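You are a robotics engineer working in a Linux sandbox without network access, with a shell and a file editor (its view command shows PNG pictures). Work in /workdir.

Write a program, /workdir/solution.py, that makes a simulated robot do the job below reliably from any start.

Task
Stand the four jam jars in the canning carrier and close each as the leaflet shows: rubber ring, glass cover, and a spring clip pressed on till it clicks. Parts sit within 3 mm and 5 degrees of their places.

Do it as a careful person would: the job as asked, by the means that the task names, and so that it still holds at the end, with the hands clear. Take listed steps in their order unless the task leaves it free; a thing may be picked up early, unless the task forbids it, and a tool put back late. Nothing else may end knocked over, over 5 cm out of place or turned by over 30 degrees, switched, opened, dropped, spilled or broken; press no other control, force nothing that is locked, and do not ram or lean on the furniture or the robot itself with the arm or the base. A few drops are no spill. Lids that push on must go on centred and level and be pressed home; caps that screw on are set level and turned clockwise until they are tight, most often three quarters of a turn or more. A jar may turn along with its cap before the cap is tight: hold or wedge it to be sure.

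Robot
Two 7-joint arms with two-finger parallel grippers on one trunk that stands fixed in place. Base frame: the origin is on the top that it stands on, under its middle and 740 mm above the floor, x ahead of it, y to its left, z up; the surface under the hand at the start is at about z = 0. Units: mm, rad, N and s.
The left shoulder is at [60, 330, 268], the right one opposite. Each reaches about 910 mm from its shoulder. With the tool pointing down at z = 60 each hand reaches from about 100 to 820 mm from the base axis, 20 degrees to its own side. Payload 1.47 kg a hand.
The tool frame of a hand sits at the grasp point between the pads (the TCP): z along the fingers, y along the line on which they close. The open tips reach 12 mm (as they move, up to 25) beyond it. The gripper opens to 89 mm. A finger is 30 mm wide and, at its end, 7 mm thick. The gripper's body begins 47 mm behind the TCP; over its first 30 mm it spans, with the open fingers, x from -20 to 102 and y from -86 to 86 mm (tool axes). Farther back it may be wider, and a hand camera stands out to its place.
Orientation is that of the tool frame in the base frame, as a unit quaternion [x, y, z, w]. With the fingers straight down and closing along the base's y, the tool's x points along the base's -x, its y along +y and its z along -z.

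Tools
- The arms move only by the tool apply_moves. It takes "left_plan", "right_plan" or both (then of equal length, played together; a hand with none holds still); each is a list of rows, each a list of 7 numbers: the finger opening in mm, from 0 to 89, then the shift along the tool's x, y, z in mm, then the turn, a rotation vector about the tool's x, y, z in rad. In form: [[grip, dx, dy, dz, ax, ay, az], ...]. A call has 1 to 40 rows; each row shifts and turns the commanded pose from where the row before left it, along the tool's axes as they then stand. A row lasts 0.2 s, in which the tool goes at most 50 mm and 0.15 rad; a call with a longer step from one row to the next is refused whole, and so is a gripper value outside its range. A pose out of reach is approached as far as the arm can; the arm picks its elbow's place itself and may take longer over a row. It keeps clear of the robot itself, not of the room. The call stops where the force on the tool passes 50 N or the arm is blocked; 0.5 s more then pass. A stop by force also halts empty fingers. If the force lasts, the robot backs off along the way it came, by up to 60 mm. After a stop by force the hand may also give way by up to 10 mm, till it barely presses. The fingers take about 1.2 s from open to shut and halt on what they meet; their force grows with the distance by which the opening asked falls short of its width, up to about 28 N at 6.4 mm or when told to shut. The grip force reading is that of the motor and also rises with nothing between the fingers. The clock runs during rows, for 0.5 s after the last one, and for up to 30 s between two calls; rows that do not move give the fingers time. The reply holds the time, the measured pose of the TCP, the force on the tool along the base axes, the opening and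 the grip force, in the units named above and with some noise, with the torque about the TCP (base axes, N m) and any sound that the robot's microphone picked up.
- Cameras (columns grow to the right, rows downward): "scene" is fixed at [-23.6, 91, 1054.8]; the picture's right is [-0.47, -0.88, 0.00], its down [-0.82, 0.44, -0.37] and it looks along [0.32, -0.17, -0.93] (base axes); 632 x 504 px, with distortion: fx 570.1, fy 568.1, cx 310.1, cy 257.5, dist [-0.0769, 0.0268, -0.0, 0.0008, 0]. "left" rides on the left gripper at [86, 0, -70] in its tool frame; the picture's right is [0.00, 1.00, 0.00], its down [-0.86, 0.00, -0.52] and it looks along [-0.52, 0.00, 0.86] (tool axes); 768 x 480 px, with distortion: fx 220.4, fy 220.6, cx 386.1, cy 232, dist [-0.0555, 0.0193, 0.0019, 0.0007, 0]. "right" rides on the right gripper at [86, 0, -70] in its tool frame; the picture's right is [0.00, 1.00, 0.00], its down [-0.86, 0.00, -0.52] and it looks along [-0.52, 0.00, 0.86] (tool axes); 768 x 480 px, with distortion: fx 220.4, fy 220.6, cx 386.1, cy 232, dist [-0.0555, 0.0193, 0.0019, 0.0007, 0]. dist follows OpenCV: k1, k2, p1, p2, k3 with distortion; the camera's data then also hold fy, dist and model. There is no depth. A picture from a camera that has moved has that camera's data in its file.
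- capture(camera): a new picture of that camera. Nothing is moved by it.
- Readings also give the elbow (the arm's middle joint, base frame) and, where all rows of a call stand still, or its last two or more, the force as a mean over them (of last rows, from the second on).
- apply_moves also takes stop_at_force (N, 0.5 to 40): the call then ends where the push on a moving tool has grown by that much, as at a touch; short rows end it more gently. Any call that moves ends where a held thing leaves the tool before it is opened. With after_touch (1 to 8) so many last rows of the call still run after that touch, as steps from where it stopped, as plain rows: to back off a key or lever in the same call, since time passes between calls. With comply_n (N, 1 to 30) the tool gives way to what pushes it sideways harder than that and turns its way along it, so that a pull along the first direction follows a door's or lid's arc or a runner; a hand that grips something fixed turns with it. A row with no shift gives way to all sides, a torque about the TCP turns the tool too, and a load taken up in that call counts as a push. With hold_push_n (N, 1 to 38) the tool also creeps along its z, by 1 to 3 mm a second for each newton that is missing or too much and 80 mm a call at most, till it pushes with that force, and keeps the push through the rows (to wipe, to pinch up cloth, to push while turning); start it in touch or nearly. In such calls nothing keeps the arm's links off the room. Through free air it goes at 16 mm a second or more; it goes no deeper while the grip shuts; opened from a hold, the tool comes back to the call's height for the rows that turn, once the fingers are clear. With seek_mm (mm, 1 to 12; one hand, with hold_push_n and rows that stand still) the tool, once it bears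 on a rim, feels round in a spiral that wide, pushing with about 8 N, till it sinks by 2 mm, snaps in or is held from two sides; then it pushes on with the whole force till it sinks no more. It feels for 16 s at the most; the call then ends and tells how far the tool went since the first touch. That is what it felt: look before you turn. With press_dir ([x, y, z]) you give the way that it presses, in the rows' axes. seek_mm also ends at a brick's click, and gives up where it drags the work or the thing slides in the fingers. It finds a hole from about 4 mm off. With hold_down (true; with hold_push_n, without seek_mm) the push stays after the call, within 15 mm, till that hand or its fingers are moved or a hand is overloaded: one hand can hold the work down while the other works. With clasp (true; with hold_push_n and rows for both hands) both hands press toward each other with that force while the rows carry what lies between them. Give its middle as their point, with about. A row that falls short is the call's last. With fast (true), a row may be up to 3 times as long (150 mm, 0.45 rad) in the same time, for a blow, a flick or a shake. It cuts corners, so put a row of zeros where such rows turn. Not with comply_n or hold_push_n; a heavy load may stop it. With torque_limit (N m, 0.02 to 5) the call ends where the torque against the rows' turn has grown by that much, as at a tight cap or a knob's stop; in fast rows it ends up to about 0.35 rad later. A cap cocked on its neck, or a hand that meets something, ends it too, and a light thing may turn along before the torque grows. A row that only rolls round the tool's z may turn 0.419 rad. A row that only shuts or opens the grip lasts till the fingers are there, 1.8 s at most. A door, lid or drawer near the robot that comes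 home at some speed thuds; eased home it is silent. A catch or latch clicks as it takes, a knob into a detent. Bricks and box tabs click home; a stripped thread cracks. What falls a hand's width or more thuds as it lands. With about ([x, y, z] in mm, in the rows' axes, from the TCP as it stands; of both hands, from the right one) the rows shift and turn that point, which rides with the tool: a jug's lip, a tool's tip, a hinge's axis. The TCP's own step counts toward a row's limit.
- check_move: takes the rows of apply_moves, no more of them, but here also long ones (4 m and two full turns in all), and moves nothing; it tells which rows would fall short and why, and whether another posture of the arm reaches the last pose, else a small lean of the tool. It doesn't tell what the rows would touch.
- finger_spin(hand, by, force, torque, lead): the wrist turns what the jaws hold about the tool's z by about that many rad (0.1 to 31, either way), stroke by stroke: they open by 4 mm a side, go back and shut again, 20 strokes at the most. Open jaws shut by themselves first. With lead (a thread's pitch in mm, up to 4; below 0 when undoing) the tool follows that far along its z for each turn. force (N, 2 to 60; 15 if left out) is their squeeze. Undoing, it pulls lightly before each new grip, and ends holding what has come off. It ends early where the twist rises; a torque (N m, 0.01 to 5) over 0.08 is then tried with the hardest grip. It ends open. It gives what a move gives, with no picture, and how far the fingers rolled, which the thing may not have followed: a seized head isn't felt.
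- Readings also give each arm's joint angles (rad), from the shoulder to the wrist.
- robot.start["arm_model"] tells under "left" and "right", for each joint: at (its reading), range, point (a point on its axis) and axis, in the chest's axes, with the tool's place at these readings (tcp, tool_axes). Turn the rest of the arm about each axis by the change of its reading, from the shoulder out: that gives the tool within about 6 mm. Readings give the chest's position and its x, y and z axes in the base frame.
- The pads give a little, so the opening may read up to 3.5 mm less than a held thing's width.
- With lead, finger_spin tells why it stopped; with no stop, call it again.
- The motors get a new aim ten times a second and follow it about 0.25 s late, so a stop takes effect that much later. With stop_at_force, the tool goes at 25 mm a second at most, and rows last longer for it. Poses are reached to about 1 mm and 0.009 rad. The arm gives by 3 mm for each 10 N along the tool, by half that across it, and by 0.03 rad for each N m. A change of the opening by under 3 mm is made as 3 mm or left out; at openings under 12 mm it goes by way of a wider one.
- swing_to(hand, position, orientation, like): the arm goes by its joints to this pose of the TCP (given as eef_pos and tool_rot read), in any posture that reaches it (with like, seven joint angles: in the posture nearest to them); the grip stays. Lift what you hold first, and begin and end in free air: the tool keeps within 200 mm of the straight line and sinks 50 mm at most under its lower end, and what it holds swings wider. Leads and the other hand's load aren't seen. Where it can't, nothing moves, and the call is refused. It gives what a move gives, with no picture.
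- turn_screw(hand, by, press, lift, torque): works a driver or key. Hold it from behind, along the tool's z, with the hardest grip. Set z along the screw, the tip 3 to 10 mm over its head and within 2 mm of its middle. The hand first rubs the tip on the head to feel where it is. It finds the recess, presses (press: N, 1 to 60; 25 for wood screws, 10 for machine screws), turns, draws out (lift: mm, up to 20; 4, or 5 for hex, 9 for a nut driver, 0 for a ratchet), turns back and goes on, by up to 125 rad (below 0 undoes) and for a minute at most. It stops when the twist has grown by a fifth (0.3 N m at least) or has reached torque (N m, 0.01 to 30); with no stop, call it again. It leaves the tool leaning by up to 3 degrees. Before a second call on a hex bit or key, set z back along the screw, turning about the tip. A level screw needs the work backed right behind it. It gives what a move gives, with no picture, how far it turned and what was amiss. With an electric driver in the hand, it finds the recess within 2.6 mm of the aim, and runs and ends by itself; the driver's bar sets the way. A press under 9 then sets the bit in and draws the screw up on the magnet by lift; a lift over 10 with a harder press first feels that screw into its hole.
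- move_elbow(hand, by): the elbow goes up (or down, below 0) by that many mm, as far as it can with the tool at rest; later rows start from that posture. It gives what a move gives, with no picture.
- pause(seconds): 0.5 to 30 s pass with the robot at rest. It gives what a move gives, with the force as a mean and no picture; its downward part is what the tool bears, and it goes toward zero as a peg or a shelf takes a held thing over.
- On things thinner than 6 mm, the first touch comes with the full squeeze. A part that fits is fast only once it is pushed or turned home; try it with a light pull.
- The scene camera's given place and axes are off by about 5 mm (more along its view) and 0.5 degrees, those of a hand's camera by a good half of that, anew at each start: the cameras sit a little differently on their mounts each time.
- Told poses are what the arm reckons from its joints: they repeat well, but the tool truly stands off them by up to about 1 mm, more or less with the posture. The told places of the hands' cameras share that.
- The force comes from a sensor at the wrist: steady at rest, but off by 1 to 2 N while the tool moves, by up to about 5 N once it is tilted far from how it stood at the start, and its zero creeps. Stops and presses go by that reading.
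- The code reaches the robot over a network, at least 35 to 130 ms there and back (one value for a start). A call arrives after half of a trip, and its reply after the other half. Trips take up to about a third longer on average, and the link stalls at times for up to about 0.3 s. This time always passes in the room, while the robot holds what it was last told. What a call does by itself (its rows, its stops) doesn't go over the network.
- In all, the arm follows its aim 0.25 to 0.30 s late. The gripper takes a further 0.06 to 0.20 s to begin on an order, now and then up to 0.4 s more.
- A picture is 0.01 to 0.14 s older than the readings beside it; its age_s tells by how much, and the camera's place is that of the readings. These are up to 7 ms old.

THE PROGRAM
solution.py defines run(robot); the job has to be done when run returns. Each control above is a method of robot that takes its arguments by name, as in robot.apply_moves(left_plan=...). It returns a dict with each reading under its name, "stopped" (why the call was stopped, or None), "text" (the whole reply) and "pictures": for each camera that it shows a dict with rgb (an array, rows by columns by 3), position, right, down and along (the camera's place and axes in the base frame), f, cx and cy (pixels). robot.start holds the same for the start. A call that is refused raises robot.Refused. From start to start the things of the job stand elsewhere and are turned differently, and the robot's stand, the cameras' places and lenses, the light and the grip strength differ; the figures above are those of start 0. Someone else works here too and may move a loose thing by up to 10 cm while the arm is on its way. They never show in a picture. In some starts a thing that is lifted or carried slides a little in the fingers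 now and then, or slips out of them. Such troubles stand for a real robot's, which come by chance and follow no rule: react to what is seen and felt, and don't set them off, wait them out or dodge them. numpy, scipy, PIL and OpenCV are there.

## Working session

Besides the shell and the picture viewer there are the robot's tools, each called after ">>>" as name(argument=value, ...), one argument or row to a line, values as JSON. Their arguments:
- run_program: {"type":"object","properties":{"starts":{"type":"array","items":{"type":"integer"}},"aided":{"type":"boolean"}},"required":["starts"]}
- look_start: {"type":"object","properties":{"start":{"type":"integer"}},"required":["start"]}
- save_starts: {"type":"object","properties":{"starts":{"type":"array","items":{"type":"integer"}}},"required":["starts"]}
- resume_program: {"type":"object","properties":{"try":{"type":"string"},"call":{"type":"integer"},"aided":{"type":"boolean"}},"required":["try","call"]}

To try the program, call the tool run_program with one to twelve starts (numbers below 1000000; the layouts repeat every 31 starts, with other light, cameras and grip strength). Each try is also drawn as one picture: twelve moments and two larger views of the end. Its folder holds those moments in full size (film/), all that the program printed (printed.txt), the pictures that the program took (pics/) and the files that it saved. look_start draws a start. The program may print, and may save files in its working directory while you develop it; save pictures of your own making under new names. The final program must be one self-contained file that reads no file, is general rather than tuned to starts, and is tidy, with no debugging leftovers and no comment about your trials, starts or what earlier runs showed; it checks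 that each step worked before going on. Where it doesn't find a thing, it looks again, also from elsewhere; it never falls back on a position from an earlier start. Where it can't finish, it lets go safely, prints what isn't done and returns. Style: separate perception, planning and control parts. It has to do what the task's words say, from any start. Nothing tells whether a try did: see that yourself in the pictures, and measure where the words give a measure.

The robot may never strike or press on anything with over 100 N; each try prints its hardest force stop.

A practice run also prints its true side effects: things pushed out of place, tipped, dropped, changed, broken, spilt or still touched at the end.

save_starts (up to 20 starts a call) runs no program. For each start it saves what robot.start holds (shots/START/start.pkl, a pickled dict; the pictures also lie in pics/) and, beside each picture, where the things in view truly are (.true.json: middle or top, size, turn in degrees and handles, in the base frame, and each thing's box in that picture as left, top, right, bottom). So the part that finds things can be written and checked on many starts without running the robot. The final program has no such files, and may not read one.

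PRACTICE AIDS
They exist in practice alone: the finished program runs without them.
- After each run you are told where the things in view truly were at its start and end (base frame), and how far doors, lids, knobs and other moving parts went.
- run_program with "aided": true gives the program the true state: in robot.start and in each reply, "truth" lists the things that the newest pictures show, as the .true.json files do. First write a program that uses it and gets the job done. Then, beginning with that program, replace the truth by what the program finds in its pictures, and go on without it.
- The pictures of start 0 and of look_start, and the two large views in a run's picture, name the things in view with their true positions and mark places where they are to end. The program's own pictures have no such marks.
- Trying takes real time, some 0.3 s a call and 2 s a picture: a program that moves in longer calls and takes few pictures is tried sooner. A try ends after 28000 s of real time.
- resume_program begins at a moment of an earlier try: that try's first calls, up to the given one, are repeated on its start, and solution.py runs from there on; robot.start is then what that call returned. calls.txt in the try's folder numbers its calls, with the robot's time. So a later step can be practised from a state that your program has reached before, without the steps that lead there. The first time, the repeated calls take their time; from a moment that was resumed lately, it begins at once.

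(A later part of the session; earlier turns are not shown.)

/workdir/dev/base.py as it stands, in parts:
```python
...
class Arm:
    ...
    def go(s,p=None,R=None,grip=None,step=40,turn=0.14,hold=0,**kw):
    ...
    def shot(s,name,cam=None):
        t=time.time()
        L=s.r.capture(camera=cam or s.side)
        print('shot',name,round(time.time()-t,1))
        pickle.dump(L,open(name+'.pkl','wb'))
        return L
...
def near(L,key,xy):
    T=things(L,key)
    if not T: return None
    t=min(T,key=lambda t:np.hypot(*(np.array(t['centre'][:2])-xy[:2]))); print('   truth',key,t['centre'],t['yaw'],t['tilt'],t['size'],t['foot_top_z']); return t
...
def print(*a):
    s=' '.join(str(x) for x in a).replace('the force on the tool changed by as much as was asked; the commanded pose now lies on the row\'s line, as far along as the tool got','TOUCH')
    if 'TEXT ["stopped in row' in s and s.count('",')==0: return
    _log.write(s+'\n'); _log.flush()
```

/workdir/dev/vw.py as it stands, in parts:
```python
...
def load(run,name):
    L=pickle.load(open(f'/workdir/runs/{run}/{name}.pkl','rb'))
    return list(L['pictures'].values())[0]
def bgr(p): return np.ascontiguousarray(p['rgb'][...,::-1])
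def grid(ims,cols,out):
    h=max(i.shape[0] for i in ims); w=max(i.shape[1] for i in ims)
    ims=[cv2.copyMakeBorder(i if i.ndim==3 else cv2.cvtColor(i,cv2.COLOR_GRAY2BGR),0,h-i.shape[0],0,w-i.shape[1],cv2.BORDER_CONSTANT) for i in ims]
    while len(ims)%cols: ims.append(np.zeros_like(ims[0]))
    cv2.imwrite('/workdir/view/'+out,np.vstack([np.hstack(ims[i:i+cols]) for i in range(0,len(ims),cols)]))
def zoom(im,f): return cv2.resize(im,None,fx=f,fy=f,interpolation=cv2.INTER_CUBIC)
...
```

```bash
cd /workdir; d=$(ls -d runs/* | tail -1); echo $d; cut -c1-130 $d/log.txt | grep -v -e "left swing" -e "left go"; cd dev; python3 -c "
from vw import *
r='$d'[5:]
ims=[zoom(bgr(load(r,n))[130:350,270:510],2) for n in ['v1','v3','c1','c4','c5','c6','c7','c9']]
grid([(255*(i/255.)**0.6).astype(np.uint8) for i in ims],4,'a.png')
"
```

```text
runs/009_start0
right swing [ 380. -450.  200.] -> [ 380.4 -450.2  200.2] dR 0.0 q [-0.36 -0.41  0.    2.52  0.    1.03 -0.36] [-0.365, -0.405, 0.
   truth cover [413.0, 176.0, 6.0] -179.0 0 [55.0, 55.0, 12.0] [0.0, 12.0]
   grip 70 -> 70.0 0.0 [413.4 176.9 140.4] [0.0, 0.1, -0.1] None 91.1
   grip 45 -> 54.8 24.2 [413.3 176.   25. ] [-0.4, 0.1, 0.4] None 95.4
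   truth cover [412.0, 175.0, 121.0] -179.0 0 [55.0, 55.0, 12.0] [115.0, 127.0]
   truth cover [297.0, -99.0, 90.0] -180.0 0 [55.0, 55.0, 12.0] [84.0, 96.0]
   truth cover [297.0, -99.0, 82.0] -180.0 0 [55.0, 55.0, 12.0] [76.0, 88.0]
   grip 64 -> 63.6 0.1 [297.7 -98.9 100.6] [-0.2, -0.1, -0.1] None 104.2
   truth cover [297.0, -98.0, 82.0] -178.0 0 [55.0, 55.0, 12.0] [76.0, 88.0]
   truth ring [296.0, -95.0, 75.0] -158.0 0 [55.0, 63.0, 3.0] [73.0, 76.0]
   grip 74 -> 73.2 0.0 [ 380.  -450.4  199.9] [0.1, -0.1, 0.0] None 109.6
right swing [ 239.  -534.8  145.8] -> [ 239.  -534.6  145.8] dR 0.0055 q None [1.103, -1.244, -1.602, 1.995, -0.593, 2.103, -2.267
right go [ 239.  -534.8   55.8] -> [ 238.9 -535.    55.3] dR 0.0036 F [-0.4, -1.5, -1.8] w 73.2 0.0 stop None t 113.7 wall 1.9 []
right go [ 239.  -534.8   26.8] -> [ 239.1 -534.9   26.6] dR 0.0016 F [-0.4, -1.1, -1.8] w 73.6 0.1 stop None t 114.5 wall 1.4 []
   grip 50 -> 61.6 28.1 [ 238.8 -534.8   26.4] [-0.2, -1.6, -1.7] None 116.1
   truth clip [232.0, -527.0, 7.0] 44.0 90 [62.0, 14.0, 37.0] [0.0, 14.0]
right go [ 239.  -534.8  145.8] -> [ 239.6 -534.6  146.2] dR 0.0016 F [-0.4, -1.6, -1.8] w 61.6 28.1 stop None t 117.5 wall 3.4 []
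   truth clip [233.0, -527.0, 127.0] 44.0 90 [62.0, 14.0, 37.0] [120.0, 134.0]
right swing [ 502.6 -512.8  149.6] -> [ 502.3 -512.6  149.9] dR 0.0042 q None [0.321, -0.07, -0.853, 2.618, -0.747, -0.049, -2.538
right go [ 502.6 -512.8   37.6] -> [ 502.6 -513.2   37.3] dR 0.0042 F [-0.3, 0.5, 0.7] w 61.6 27.8 stop None t 121.9 wall 3.8 []
   truth clip [521.0, -520.0, 27.0] 67.0 0 [62.0, 14.0, 37.0] [9.0, 46.0]
right go [ 502.6 -512.8   23.6] -> [ 502.4 -512.8   28.4] dR 0.0046 F [0.0, 0.4, 1.7] w 61.6 27.9 stop stopped in row 9 (right han
   truth clip [520.0, -520.0, 19.0] 67.0 0 [62.0, 14.0, 37.0] [0.0, 37.0]
   grip 74 -> 73.2 0.1 [ 502.4 -512.8   28.3] [0.1, 0.4, 1.1] None 125.7
right go [ 481.2 -504.    81.2] -> [ 480.8 -504.5   81.1] dR 0.0019 F [-0.6, 0.1, 1.0] w 73.2 0.1 stop None t 126.6 wall 1.5 []
right go [ 481.2 -504.   121.2] -> [ 481.4 -504.2  121.2] dR 0.0028 F [0.0, 0.5, 0.9] w 73.2 0.0 stop None t 128.2 wall 2.5 []
right swing [ 520. -520.  100.] -> [ 520.3 -520.   100.6] dR 0.0027 q [-0.39  0.26  0.    2.1   0.    0.77 -0.  ] [-0.394, 0.262, 
   truth clip [520.0, -520.0, 19.0] 67.0 0 [62.0, 14.0, 37.0] [0.0, 37.0]
   grip 30 -> 30.4 0.0 [ 520.3 -520.1  100.5] [-0.1, -0.4, -0.1] None 132.6
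right go [ 520. -520.   58.] -> [ 519.8 -519.9   57.6] dR 0.0021 F [0.2, -0.2, 0.1] w 30.4 0.1 stop None t 133.6 wall 1.7 []
right go [ 520. -520.   48.] -> [ 520.1 -520.1   52.3] dR 0.0007 F [-0.1, -0.3, 0.3] w 30.4 0.0 stop stopped in row 7 (right hand)
   grip 0 -> 21.6 28.0 [ 520.2 -520.    52.5] [0.1, -0.4, 0.3] None 137.3
right go [ 520.1 -520.1  162.3] -> [ 519.3 -519.7  162. ] dR 0.002 F [-0.1, -0.8, -0.3] w 21.6 28.2 stop None t 138.5 wall 3.2 []
   truth clip [519.0, -520.0, 128.0] 67.0 0 [62.0, 14.0, 37.0] [110.0, 147.0]
right swing [296.7 -99.4 165. ] -> [296.7 -99.4 164.7] dR 0.0028 q [ 0.77 -0.4   0.    2.62  0.    0.92 -1.16] [0.763, -0.398, 0.0
right go [296.7 -99.4 144. ] -> [297.  -99.4 144. ] dR 0.0032 F [-0.3, -0.7, -0.3] w 21.6 28.4 stop None t 141.5 wall 2.0 []
   truth clip [297.0, -99.0, 110.0] -160.0 0 [62.0, 14.0, 37.0] [91.0, 129.0]
```

View /workdir/view/a.png

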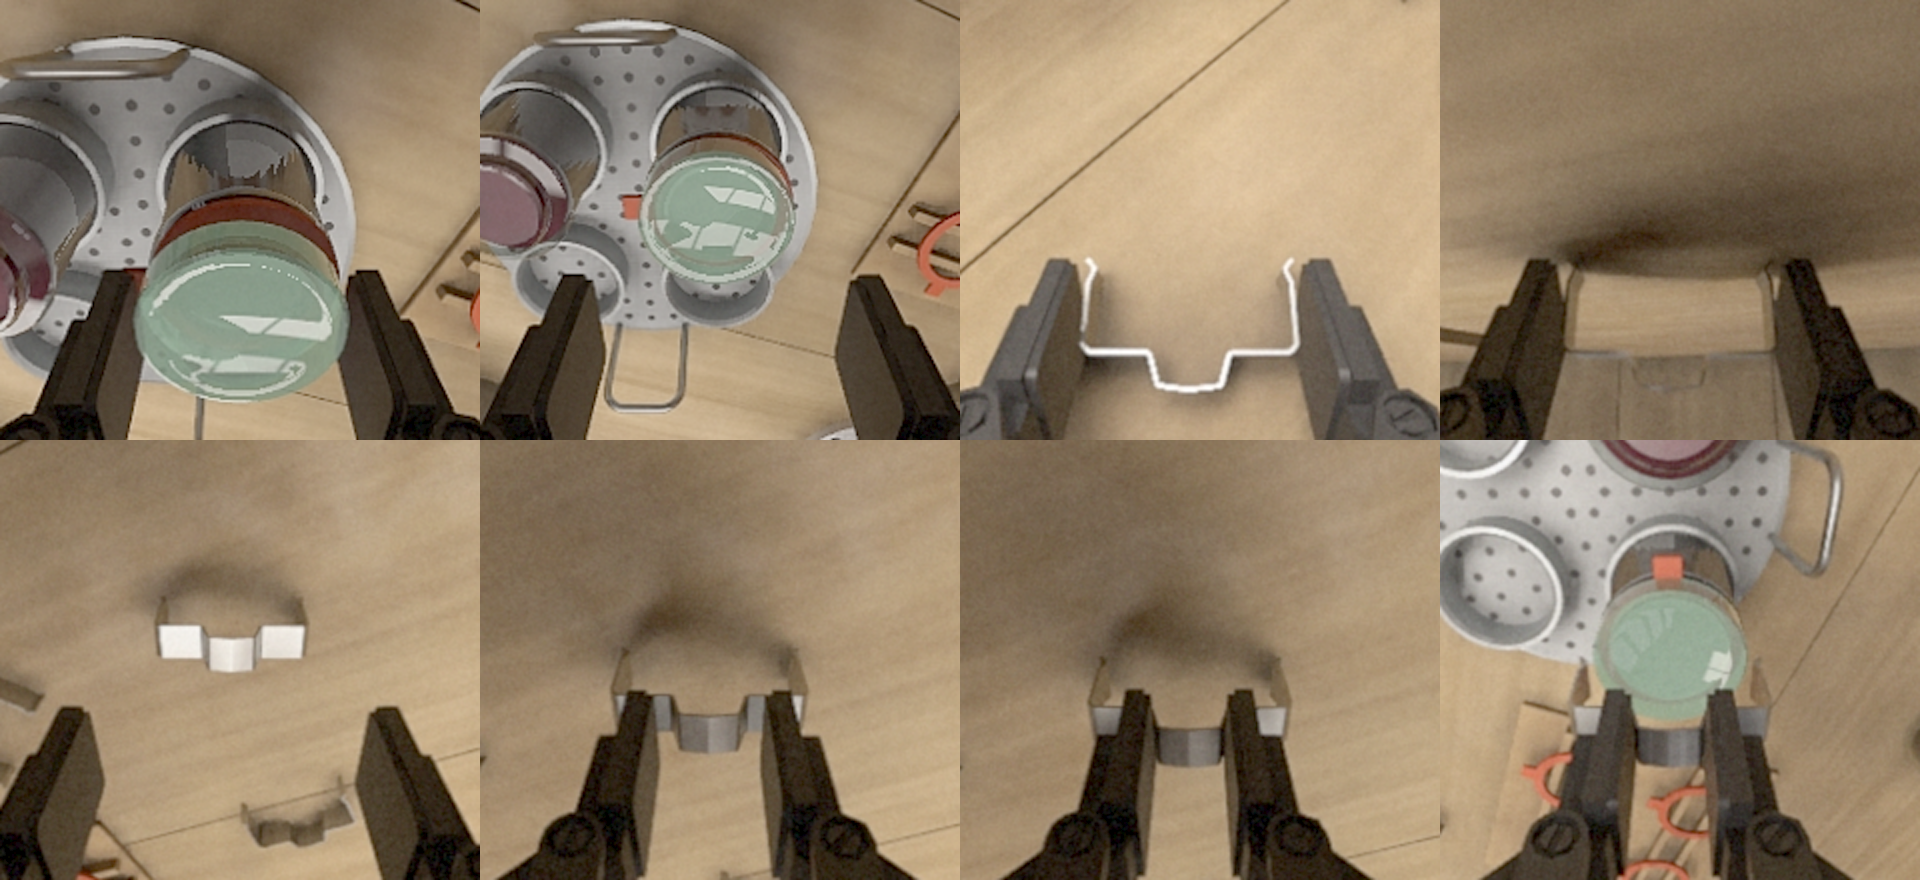

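```bash
cd /workdir/dev; tail -1 ../runs/009_start0/calls.txt; cat > ex8.py <<'E'
def run(robot):
    Rh=Arm(robot,'right') if 'right_eef_pos' in robot.start else None
    Rh.grip=0
    J=np.array([296.7,-99.4,0])
    for z in [140,138,136,134,131,128,125,122,120,118,116,114,112,110,108,106,104]:
        L=Rh.go(J+[0,0,z],step=2)
        x=[l for l in L['text'].split('\n') if not l.startswith(('left','right','chest','t:'))]
        if x: print(x,[k for k in L if not k.startswith(('left','right','chest'))])
        if L['stopped']: break
    near(Rh.shot('p0'),'clip',J)
    L=Rh.go(J+[0,0,120],step=2); near(Rh.shot('p1'),'clip',J); near(Rh.shot('p1'),'jar',J)
    L=Rh.go(J+[0,0,115],step=2)
    Rh.setgrip(32); Rh.go(J+[0,0,170]); L=Rh.shot('p2')
    for k in ('clip','cover','ring','jar'): near(L,k,J)
E
cat base.py ex8.py > ../solution.py
```

```text
118 141.6 s capture
```

>>> resume_program(
  try="009_start0",
  call=117,
  aided=true,
)

```text
start 0: the program ran to its end; ended at 161 s after 25 calls; force stops 0; side effects: none; picture: runs/010_start0/film.png
truly, at the start (base frame, mm): canning carrier middle [243.0, -74.0, 33.0], turned -159.0 degrees; fresh jam jar middle [265.0, 118.0, 38.0], turned 5.0 degrees; rubber sealing ring middle [283.0, -255.0, 17.0], turned -89.0 degrees; glass cover middle [437.0, 281.0, 6.0], turned -44.0 degrees; fresh jam jar middle [274.0, 322.0, 38.0], turned -41.0 degrees; rubber sealing ring middle [280.0, -345.0, 17.0], turned -90.0 degrees; glass cover middle [427.0, 92.0, 6.0], turned 97.0 degrees; fresh jam jar middle [309.0, 222.0, 38.0], turned -119.0 degrees; rubber sealing ring middle [370.0, -255.0, 17.0], turned -90.0 degrees; glass cover middle [413.0, 176.0, 6.0], turned -179.0 degrees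; fresh jam jar middle [511.0, -142.0, 38.0], turned 75.0 degrees; rubber sealing ring middle [370.0, -345.0, 17.0], turned -90.0 degrees; glass cover middle [445.0, -19.0, 6.0], turned -130.0 degrees; spring clip middle [232.0, -527.0, 7.0], turned 44.0 degrees; spring clip middle [168.0, -359.0, 7.0], turned -150.0 degrees; spring clip middle [508.0, -380.0, 7.0], turned 129.0 degrees
truly, at the end (base frame, mm): canning carrier middle [243.0, -74.0, 33.0], turned -159.0 degrees; fresh jam jar middle [265.0, 118.0, 38.0], turned 5.0 degrees; rubber sealing ring middle [283.0, -255.0, 17.0], turned -89.0 degrees; glass cover middle [437.0, 281.0, 6.0], turned -44.0 degrees; fresh jam jar middle [297.0, -99.0, 43.0], turned -40.0 degrees; rubber sealing ring middle [296.0, -95.0, 75.0], turned -158.0 degrees; glass cover middle [427.0, 92.0, 6.0], turned 97.0 degrees; fresh jam jar middle [268.0, -19.0, 43.0], turned -119.0 degrees; rubber sealing ring middle [370.0, -255.0, 17.0], turned -90.0 degrees; glass cover middle [297.0, -98.0, 82.0], turned -178.0 degrees; fresh jam jar middle [511.0, -142.0, 38.0], turned 75.0 degrees; rubber sealing ring middle [370.0, -345.0, 17.0], turned -90.0 degrees; glass cover middle [445.0, -19.0, 6.0], turned -130.0 degrees; spring clip middle [297.0, -99.0, 82.0], turned -159.0 degrees; spring clip middle [168.0, -359.0, 7.0], turned -150.0 degrees; spring clip middle [383.0, -506.0, 7.0], turned -89.0 degrees
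```

```bash
cd /workdir; d=$(ls -d runs/* | tail -1); echo $d; cut -c1-200 $d/log.txt | sed 's/wall.*//;s/right go//'
```

```text
runs/010_start0
 [296.7 -99.4 140. ] -> [296.6 -99.5 139.9] dR 0.0 F [-0.2, -0.9, -0.2] w 21.6 28.3 stop None t 142.2 
 [296.7 -99.4 138. ] -> [296.9 -99.4 137.9] dR 0.0 F [-0.2, -0.5, -0.1] w 21.6 27.4 stop None t 143.0 
 [296.7 -99.4 136. ] -> [296.7 -99.6 136.7] dR 0.0 F [-0.1, -0.6, -0.4] w 21.6 28.6 stop None t 143.8 
 [296.7 -99.4 134. ] -> [296.8 -99.3 134.2] dR 0.0 F [0.0, -0.7, 0.0] w 21.6 27.7 stop None t 144.5 
 [296.7 -99.4 131. ] -> [296.9 -99.3 130.5] dR 0.0 F [0.2, -0.7, -0.3] w 21.6 27.8 stop None t 145.5 
 [296.7 -99.4 128. ] -> [297.  -99.5 128.6] dR 0.0 F [0.0, -0.8, -0.2] w 21.6 28.2 stop None t 146.5 
 [296.7 -99.4 125. ] -> [296.9 -99.5 125. ] dR 0.0 F [-0.2, -0.4, -0.4] w 21.6 27.9 stop None t 147.4 
 [296.7 -99.4 122. ] -> [296.8 -99.6 122. ] dR 0.0 F [-0.1, -0.7, -0.3] w 21.6 27.8 stop None t 148.4 
 [296.7 -99.4 120. ] -> [297.  -99.2 119.6] dR 0.0 F [0.2, -0.3, -0.2] w 21.6 27.5 stop None t 149.2 
 [296.7 -99.4 118. ] -> [297.1 -99.3 118.7] dR 0.0 F [0.1, -0.2, -0.3] w 21.6 27.9 stop None t 149.9 
 [296.7 -99.4 116. ] -> [297.1 -99.3 117. ] dR 0.0 F [0.1, -0.5, 0.8] w 21.6 28.0 stop None t 150.7 
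 [296.7 -99.4 114. ] -> [297.4 -98.9 116.9] dR 0.0 F [-0.6, -1.0, 4.6] w 21.6 27.9 stop None t 151.5 
 [296.7 -99.4 112. ] -> [297.8 -98.8 116.7] dR 0.002 F [-1.1, -1.1, 8.1] w 21.6 27.6 stop None t 152.2 
 [296.7 -99.4 110. ] -> [297.7 -97.9 116.5] dR 0.0 F [-1.4, -3.2, 12.7] w 21.6 27.7 stop None t 153.0 
 [296.7 -99.4 108. ] -> [298.7 -97.4 116.4] dR 0.0028 F [-2.2, -3.9, 16.7] w 21.6 27.4 stop None t 153.8 
 [296.7 -99.4 106. ] -> [298.5 -97.8 115.6] dR 0.0 F [-2.4, -4.7, 19.2] w 21.6 27.7 stop None t 154.6 
['heard: snap'] ['stopped', 'text', 't', 'heard', 'truth', 'pictures']
 [296.7 -99.4 104. ] -> [298.7 -97.7 115.6] dR 0.002 F [-4.4, -6.2, 24.0] w 21.6 27.8 stop None t 155.3 
   truth clip [299.0, -97.0, 81.0] -159.0 0 [62.0, 14.0, 37.0] [63.0, 100.0]
 [296.7 -99.4 120. ] -> [296.6 -99.2 119.2] dR 0.002 F [-0.2, -0.7, -3.1] w 21.2 27.8 stop None t 157.5 
   truth clip [297.0, -99.0, 85.0] -159.0 1 [62.0, 14.0, 37.0] [66.0, 104.0]
   truth jar [297.0, -99.0, 46.0] -40.0 1 [54.0, 54.0, 75.0] [8.0, 84.0]
 [296.7 -99.4 115. ] -> [297.3 -98.7 116.3] dR 0.002 F [0.8, -1.2, 1.7] w 21.2 28.6 stop None t 158.8 
   grip 32 -> 32.0 0.0 [296.6 -99.7 115.3] [0.1, -0.8, 0.3] None 160.2
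 [296.7 -99.4 170. ] -> [296.6 -99.1 169.7] dR 0.0 F [-0.1, -0.6, -0.3] w 32.0 0.0 stop None t 161.2 
   truth clip [297.0, -99.0, 82.0] -159.0 0 [62.0, 14.0, 37.0] [63.0, 100.0]
   truth cover [297.0, -98.0, 82.0] -178.0 0 [55.0, 55.0, 12.0] [76.0, 88.0]
   truth ring [297.0, -99.0, 82.0] -159.0 0 [62.0, 14.0, 37.0] [63.0, 100.0]
   truth jar [297.0, -99.0, 43.0] -40.0 0 [54.0, 54.0, 75.0] [5.0, 80.0]
```

```bash
cd /workdir; python3 -c "
import cv2
i=cv2.imread('runs/010_start0/film.png');print(i.shape)
h=i.shape[0]
cv2.imwrite('view/a.png',i[int(h*0.58):])
"
```

```text
(1000, 1280, 3)
```

View /workdir/view/a.png

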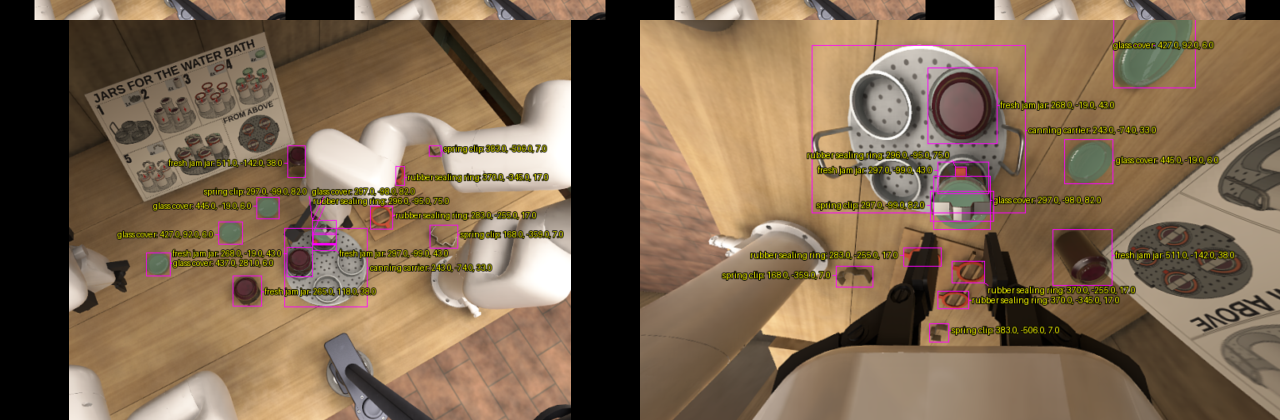

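```bash
cd /workdir; ls; ls dev runs shots | head -80; cat dev/base.py; cat dev/vw.py; cat truth.py
```

```text
dev
pics
runs
shots
solution.py
start0
truth.py
view
dev:
base.py
cal0.pkl
cal0.py
ex1.py
ex2.py
ex3.py
ex4.py
ex5.py
ex6.py
ex7.py
ex8.py
geo0.py
kin0.py
vw.py

runs:
003_start0
004_start0
005_start0
006_start0
007_start0
008_start0
009_start0
010_start0

shots:
0
1
10
11
12
13
14
15
16
17
18
19
2
20
21
22
23
24
25
26
27
28
29
3
30
31
32
33
34
35
36
37
38
39
4
5
6
7
8
9
import numpy as np, pickle, time, os
from scipy.spatial.transform import Rotation as Rot
DOWN = np.diag([-1.,1.,-1.])
def Rz(a): return Rot.from_euler('z',a).as_matrix()
def Ry(a): return Rot.from_euler('y',a).as_matrix()
def Rx(a): return Rot.from_euler('x',a).as_matrix()
def down(yaw=0., tilt=0.): return Rz(np.radians(yaw))@DOWN@Ry(np.radians(tilt))
class Arm:
    def __init__(s, robot, side):
        s.r=robot; s.side=side; s.last=robot.start
        s.p=s.pos(); s.R=s.rot(); s.grip=min(89,s.last[side+'_grip_width'])
        s.n=0
    def pos(s): return np.array(s.last[s.side+'_eef_pos'],float)
    def rot(s): return Rot.from_quat(s.last[s.side+'_tool_rot']).as_matrix()
    def rows(s,p,R,grip,step=40,turn=0.14):
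        n=int(max(1,np.ceil(np.linalg.norm(p-s.p)/step),np.ceil(Rot.from_matrix(s.R.T@R).magnitude()/turn)))
        rv=Rot.from_matrix(s.R.T@R).as_rotvec()/n
        out=[];Rc=s.R.copy()
        for i in range(n):
            out.append([float(grip),*map(float,Rc.T@((p-s.p)/n)),*map(float,rv)])
            Rc=Rc@Rot.from_rotvec(rv).as_matrix()
        return out
    def go(s,p=None,R=None,grip=None,step=40,turn=0.14,hold=0,**kw):
        p=s.p if p is None else np.array(p,float); R=s.R if R is None else R
        if grip is not None: s.grip=grip
        rows=s.rows(p,R,s.grip,step,turn)+[[float(s.grip),0,0,0,0,0,0]]*hold
        t=time.time()
        for i in range(0,len(rows),40):
            s.last=s.r.apply_moves(**{s.side+'_plan':rows[i:i+40]},**kw)
            if s.last['stopped']: break
        L=s.last
        print(s.side,'go',np.round(p,1),'->',s.pos(),'dR',round(Rot.from_matrix(R.T@s.rot()).magnitude(),4),'F',L[s.side+'_contact_force'],'w',L[s.side+'_grip_width'],L[s.side+'_gripper_force'],'stop',L['stopped'],'t',L['t'],'wall',round(time.time()-t,1),list(L.get('pictures',{})))
        if L['stopped']: s.p=s.pos(); s.R=s.rot()
        else: s.p=p; s.R=R
        return L
    def shot(s,name,cam=None):
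        t=time.time()
        L=s.r.capture(camera=cam or s.side)
        print('shot',name,round(time.time()-t,1))
        pickle.dump(L,open(name+'.pkl','wb'))
        return L
def rodr(a,q):
    K=np.array([[0,-a[2],a[1]],[a[2],0,-a[0]],[-a[1],a[0],0]]); return np.eye(3)+np.sin(q)*K+(1-np.cos(q))*K@K
class Kin:
    def __init__(s,start,side):
        m=start['arm_model'][side]; s.at=np.array(m['at']); s.rng=np.array(m['range'])
        c=np.array(start['chest position'])
        s.P=np.array(m['point'])+c; A=np.array(m['axis']); s.A=A/np.linalg.norm(A,axis=1)[:,None]
        s.p=np.array(m['tcp'])+c; s.R=Rot.from_matrix(np.array(m['tool_axes']).T).as_matrix()
        s.sg=np.sign(s.A[0,2])
    def fk(s,q):
        R=np.eye(3);t=np.zeros(3);P=[];A=[]
        for i in range(7):
            P.append(R@s.P[i]+t);A.append(R@s.A[i])
            Ri=rodr(s.A[i],q[i]-s.at[i]); t=R@(s.P[i]-Ri@s.P[i])+t;R=R@Ri
        return R@s.p+t,R@s.R,np.array(P),np.array(A)
    def ik(s,p,R,q=None,free=(0,1,3,4,5,6)):
        free=list(free)
        if q is None:
            w=p-247*R[:,2]; az=np.arctan2(w[1]-s.P[0,1],w[0]-s.P[0,0])
            q=np.array([s.sg*az,0.2,0,1.8,0,np.pi-2.0,0])
            R0=s.fk(q)[1]; M=R0.T@R; q[6]=s.sg*np.arctan2(M[1,0]-M[0,1],M[0,0]+M[1,1])
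        q=np.array(q,float)
        for it in range(60):
            pc,Rc,P,A=s.fk(q); e=np.r_[p-pc,200*Rot.from_matrix(R@Rc.T).as_rotvec()]
            if np.abs(e).max()<0.05: break
            J=np.r_[np.cross(A,pc-P).T,200*A.T][:,free]
            d=J.T@np.linalg.solve(J@J.T+25*np.eye(6),e); q[free]+=d*min(1,0.4/np.abs(d).max())
        else: return None
        q=(q-s.rng[:,0])%(2*np.pi)+s.rng[:,0]
        return q if (q<=s.rng[:,1]).all() else None
def _swing(s,p,R,q=None):
    if not hasattr(s,'k'): s.k=Kin(s.r.start if 'arm_model' in s.r.start else pickle.load(open('/workdir/shots/0/start.pkl','rb')),s.side)
    p=np.array(p,float); q=s.k.ik(p,R) if q is None else q; t=time.time()
    kw={} if q is None else dict(like=[float(v) for v in q])
    try: L=s.last=s.r.swing_to(hand=s.side,position=p.tolist(),orientation=Rot.from_matrix(R).as_quat().tolist(),**kw)
    except s.r.Refused as e: print('refused',p,q,e); return None
    print(s.side,'swing',np.round(p,1),'->',s.pos(),'dR',round(Rot.from_matrix(R.T@s.rot()).magnitude(),4),'q',None if q is None else np.round(q,2),L[s.side+'_joint angles'],'stop',L['stopped'],'t',L['t'],'wall',round(time.time()-t,1))
    s.p=p;s.R=R;return L
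Arm.swing=_swing
def _shot(s,name,cam=None):
    L=s.r.capture(camera=cam or s.side); L=dict(L); L['state']={k:v for k,v in s.last.items() if k!='pictures'}
    pickle.dump(L,open(name+'.pkl','wb')); return L
Arm.shot=_shot
def _look(s,name,target,yaw,h,tilt=0,off=25):
    "camera h above the target, which lies off mm in front of the camera's foot"
    R=down(yaw,tilt); cam=np.array(target,float)+[0,0,h]-off*Rz(np.radians(yaw))[:,0]
    if s.swing(cam-R@[86,0,-70],R) is not None:
        s.last=s.r.pause(seconds=0.5); s.shot(name)
Arm.look=_look
def tip(w): return 12+np.sqrt(55**2-(35.465-(88.8-w)/2)**2)-42.04
def things(L,key):
    T=L['truth']; T=T['things'] if isinstance(T,dict) else T
    return [t for t in T if key in t['name']]
def near(L,key,xy):
    T=things(L,key)
    if not T: return None
    t=min(T,key=lambda t:np.hypot(*(np.array(t['centre'][:2])-xy[:2]))); print('   truth',key,t['centre'],t['yaw'],t['tilt'],t['size'],t['foot_top_z']); return t
def _touch(s,d,f=4,step=1.5,**kw):
    L=s.go(s.p+np.array(d,float),step=step,stop_at_force=f,**kw); 
    x=[l for l in L['text'].split('\n') if not l.startswith(('left','right','chest','t:'))]
    if x: print('   TEXT',x)
    return L
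Arm.touch=_touch
def _setgrip(s,g):
    s.grip=g; L=s.last=s.r.apply_moves(**{s.side+'_plan':[[float(g),0,0,0,0,0,0]]*2}); print('   grip',g,'->',L[s.side+'_grip_width'],L[s.side+'_gripper_force'],s.pos(),L[s.side+'_contact_force'],L['stopped'],L['t']);return L
Arm.setgrip=_setgrip
_log=open('log.txt','w')
def print(*a):
    s=' '.join(str(x) for x in a).replace('the force on the tool changed by as much as was asked; the commanded pose now lies on the row\'s line, as far along as the tool got','TOUCH')
    if 'TEXT ["stopped in row' in s and s.count('",')==0: return
    _log.write(s+'\n'); _log.flush()
import cv2,numpy as np,pickle
def load(run,name):
    L=pickle.load(open(f'/workdir/runs/{run}/{name}.pkl','rb'))
    return list(L['pictures'].values())[0]
def bgr(p): return np.ascontiguousarray(p['rgb'][...,::-1])
def grid(ims,cols,out):
    h=max(i.shape[0] for i in ims); w=max(i.shape[1] for i in ims)
    ims=[cv2.copyMakeBorder(i if i.ndim==3 else cv2.cvtColor(i,cv2.COLOR_GRAY2BGR),0,h-i.shape[0],0,w-i.shape[1],cv2.BORDER_CONSTANT) for i in ims]
    while len(ims)%cols: ims.append(np.zeros_like(ims[0]))
    cv2.imwrite('/workdir/view/'+out,np.vstack([np.hstack(ims[i:i+cols]) for i in range(0,len(ims),cols)]))
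def zoom(im,f): return cv2.resize(im,None,fx=f,fy=f,interpolation=cv2.INTER_CUBIC)
from scipy.spatial.transform import Rotation as Rot
class Cam:
    def __init__(s,p,dp=(0,0,0),dr=(0,0,0)):
        s.im=bgr(p); R=np.array([p['right'],p['down'],p['along']],float).T
        R=Rot.from_matrix(R).as_matrix()
        s.R=R@Rot.from_rotvec(dr).as_matrix(); s.o=np.array(p['position'])+R@np.array(dp,float)
        s.f=np.array([p['f'],p.get('fy',p['f'])]); s.c=np.array([p['cx'],p['cy']]); s.d=np.array(p.get('dist',[0]*5),float)
    def proj(s,P):
        q=(np.asarray(P,float)-s.o)@s.R; z=np.maximum(q[...,2],1e-3); x=q[...,0]/z;y=q[...,1]/z
        r2=x*x+y*y;k1,k2,p1,p2,k3=s.d; k=1+k1*r2+k2*r2**2+k3*r2**3
        return np.stack([x*k+2*p1*x*y+p2*(r2+2*x*x),y*k+p1*(r2+2*y*y)+2*p2*x*y],-1)*s.f+s.c
    def ray(s,uv):
        K=np.array([[s.f[0],0,s.c[0]],[0,s.f[1],s.c[1]],[0,0,1]])
        n=cv2.undistortPointsIter(np.asarray(uv,float).reshape(-1,1,2),K,s.d,None,None,(3,50,1e-9)).reshape(-1,2)
        return np.c_[n,np.ones(len(n))]@s.R.T
    def onz(s,uv,z):
        r=s.ray(uv); return s.o+r*((z-s.o[2])/r[:,2])[:,None]
    def ortho(s,c,z,half,res,yaw=0):
        g=np.arange(-half,half+1e-6,res); X,Y=np.meshgrid(g,-g); a=np.radians(yaw)
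        P=np.stack([c[0]+X*np.cos(a)-Y*np.sin(a),c[1]+X*np.sin(a)+Y*np.cos(a),np.full_like(X,z)],-1)
        uv=s.proj(P).astype(np.float32)
        return cv2.remap(s.im,uv[...,0],uv[...,1],cv2.INTER_CUBIC)
def ticks(im,half,res,step=10):
    im=im.copy()
    for v in np.arange(-(half//step)*step,half+1,step):
        k=int(round((v+half)/res)); 
        cv2.line(im,(k,0),(k,8),(0,255,0),1); cv2.line(im,(0,k),(8,k),(0,255,0),1)
        cv2.putText(im,str(int(v)),(k-8,20),0,0.35,(0,255,0)); cv2.putText(im,str(int(-v)),(10,k+4),0,0.35,(0,255,0))
    return im
import json,glob
def truth(i):
    out={}
    for c in ('scene','left','right'):
        for t in json.load(open(f'/workdir/shots/{i}/pics/000_{c}.true.json'))['things']:
            out[(t['name'],tuple(t['centre']))]=t
    return list(out.values())
if __name__=='__main__':
    import pickle
    for i in range(40):
        T=truth(i)
        s=pickle.load(open(f'shots/{i}/start.pkl','rb'))
        print('---',i,s['left_eef_pos'],s['right_eef_pos'],s['chest position'], s['arm_model']['left']['point'][0])
        for n in sorted(set(t['name'] for t in T)):
            print('  ',n,[ (*map(int,t['centre']),int(t['yaw']),t['tilt']) for t in T if t['name']==n], set(tuple(t['size']) for t in T if t['name']==n))
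```

```bash
cd /workdir; cat dev/cal0.py; cat dev/ex7.py; cat dev/ex8.py
```

```text
from vw import *
from scipy.optimize import least_squares
np.set_printoptions(precision=3,suppress=True,linewidth=160)
r='004_start0'
K=np.array([[k,2*np.pi*j/(6*k)] for k in range(1,7) for j in range(6*k)])
def holes(rad,z,pose):
    rr=np.array(rad)[K[:,0].astype(int)-1]; a=K[:,1]+pose[2]
    return np.c_[pose[0]+rr*np.cos(a),pose[1]+rr*np.sin(a),np.full(len(rr),z)]
def dots(c):
    g=np.log(cv2.cvtColor(c.im,cv2.COLOR_BGR2GRAY).astype(np.float32)+5)
    d=cv2.GaussianBlur(g,(0,0),3)-cv2.GaussianBlur(g,(0,0),1.3)
    m=(d==cv2.dilate(d,np.ones((5,5))))&(d>0.05); m[:3]=0;m[-3:]=0;m[:,:3]=0;m[:,-3:]=0
    y,x=np.nonzero(m)
    ox=0.5*(d[y,x-1]-d[y,x+1])/(d[y,x-1]+d[y,x+1]-2*d[y,x]); oy=0.5*(d[y-1,x]-d[y+1,x])/(d[y-1,x]+d[y+1,x]-2*d[y,x])
    return np.c_[x+ox,y+oy]
def visible(c,P,pose):
    ok=np.ones(len(P),bool)
    for a in np.radians([45,135,225,315]):
        C=np.array(pose[:2])+62.2*np.array([np.cos(a+pose[2]),np.sin(a+pose[2])])
        for z in np.linspace(4,26,12):
            Q=P+(c.o-P)*((z-P[:,2])/(c.o[2]-P[:,2]))[:,None]
            d=np.linalg.norm(Q[:,:2]-C,axis=1); ok&=(d<28-4)|(d>32+4)
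    return ok
res={}
for h in 'rl':
    pics=[load(r,f'k{h}{i}') for i in range(8)]
    D=[dots(Cam(p)) for p in pics]
    x=np.r_[0,0,0,0,0,0,243,-74,np.radians(-159),4,11.5,26.8,42.1,57.4,72.7,86]
    for gate in (6,4,2.5,1.5,1.5):
        obs=[]
        for p,d in zip(pics,D):
            c=Cam(p,x[:3],x[3:6]);P=holes(x[10:],x[9],x[6:9]);uv=c.proj(P);v=visible(c,P,x[6:9])
            dist=np.linalg.norm(uv[:,None]-d[None],axis=2);j=dist.argmin(1);ok=v&(dist.min(1)<gate)
            obs.append((np.nonzero(ok)[0],d[j[ok]]))
        def f(x,sep=False):
            o=[(Cam(p,x[:3],x[3:6]).proj(holes(x[10:],x[9],x[6:9])[i])-uv) for p,(i,uv) in zip(pics,obs)]
            return o if sep else np.concatenate(o).ravel()
        s=least_squares(f,x,loss='soft_l1',f_scale=0.5,x_scale='jac');x=s.x
    print(h,x[:3],np.degrees(x[3:6]),x[6:8],np.degrees(x[8]),x[9:],'rms',np.sqrt(np.mean(s.fun**2)))
    for o in f(x,True): print('  ',len(o),o.mean(0),o.std(0))
    res[h]=x
pickle.dump(res,open('cal0.pkl','wb'))
def clip_pose(c,U,th,A=(21,1.5),stand=False):
    "c: point on the table under the leg tips' middle (lying) or under the clip's middle (standing)"
    Z=np.array([0,0,1.]); U=np.array([*U,0.]); U/=np.linalg.norm(U); s,k=np.sin(np.radians(th)),np.cos(np.radians(th))
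    u,w,o=(Z,-U,np.array(c,float)+7*U) if stand else (U,Z,np.array(c,float))
    x=-u*k+w*s; z=-(u*s+w*k); R=np.c_[x,np.cross(z,x),z]
    return o+A[0]*u+A[1]*w+15*x-tip(59)*z,R
def run(robot):
    Lh=Arm(robot,'left'); Rh=Arm(robot,'right')
    Rh.swing([380,-450,200],down(180))
    J=np.array([297.4,-98.6,0])
    Lh.swing([413,176,140],down(200.7)); c=np.array(near(Lh.shot('v'),'cover',[413,176])['centre']); Lh.setgrip(70)
    Lh.go([c[0],c[1],140]);Lh.go([c[0],c[1],3+tip(55)]); Lh.setgrip(45); Lh.go([c[0],c[1],140]); near(Lh.shot('v0'),'cover',c)
    Lh.swing(J+[0,0,140],down(200.7)); Lh.go(J+[0,0,3+tip(55)+84]); near(Lh.shot('v1'),'cover',J)
    Lh.touch([0,0,-14],4); near(Lh.shot('v2'),'cover',J); Lh.setgrip(64); Lh.go(J+[0,0,150]); near(Lh.shot('v3'),'cover',J); near(Lh.shot('v3'),'ring',J)
    Lh.swing([330,350,250],down(180))
    U=np.array([0.695,-0.719]); c=np.array([231.7,-527.2,0])-np.r_[U,0]*19
    p,R=clip_pose(c,U,55); Rh.setgrip(74)
    Rh.swing(p+[0,0,120],R); Rh.go(p+[0,0,30]); Rh.shot('c0'); Rh.go(p+[0,0,1]); Rh.setgrip(50); near(Rh.shot('c1'),'clip',c)
    Rh.go(p+[0,0,120]); near(Rh.shot('c2'),'clip',c)
    S=np.array([520,-520,0.]);U2=np.array([0.92,-0.38]); U2/=np.linalg.norm(U2)
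    p,R=clip_pose(S,U2,55,stand=True); Rh.swing(p+[0,0,120],R); Rh.go(p+[0,0,8]); near(Rh.shot('c3'),'clip',S)
    Rh.touch([0,0,-14],2);  near(Rh.shot('c4'),'clip',S); Rh.setgrip(74); Rh.go(Rh.p-R[:,2]*40+[0,0,20]); 
    yaw=180+np.degrees(np.arctan2(U2[1],U2[0]))
    Rh.go(Rh.p+[0,0,40]); Rh.swing(S+[0,0,100],down(yaw)); t=near(Rh.shot('c5'),'clip',S)
    Rh.setgrip(30); Rh.go([t['centre'][0],t['centre'][1],25+27+6]); Rh.shot('c6');Rh.touch([0,0,-10],2); Rh.setgrip(0); Rh.shot('c7')
    Rh.go(Rh.p+[0,0,110]);near(Rh.shot('c8'),'clip',S)
    J=np.array([296.7,-99.4,0])
    Rh.swing(J+[0,0,165],down(290.7)); Rh.go(J+[0,0,25+27+92]); near(Rh.shot('c9'),'clip',J)
def run(robot):
    Rh=Arm(robot,'right') if 'right_eef_pos' in robot.start else None
    Rh.grip=0
    J=np.array([296.7,-99.4,0])
    for z in [140,138,136,134,131,128,125,122,120,118,116,114,112,110,108,106,104]:
        L=Rh.go(J+[0,0,z],step=2)
        x=[l for l in L['text'].split('\n') if not l.startswith(('left','right','chest','t:'))]
        if x: print(x,[k for k in L if not k.startswith(('left','right','chest'))])
        if L['stopped']: break
    near(Rh.shot('p0'),'clip',J)
    L=Rh.go(J+[0,0,120],step=2); near(Rh.shot('p1'),'clip',J); near(Rh.shot('p1'),'jar',J)
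    L=Rh.go(J+[0,0,115],step=2)
    Rh.setgrip(32); Rh.go(J+[0,0,170]); L=Rh.shot('p2')
    for k in ('clip','cover','ring','jar'): near(L,k,J)
```

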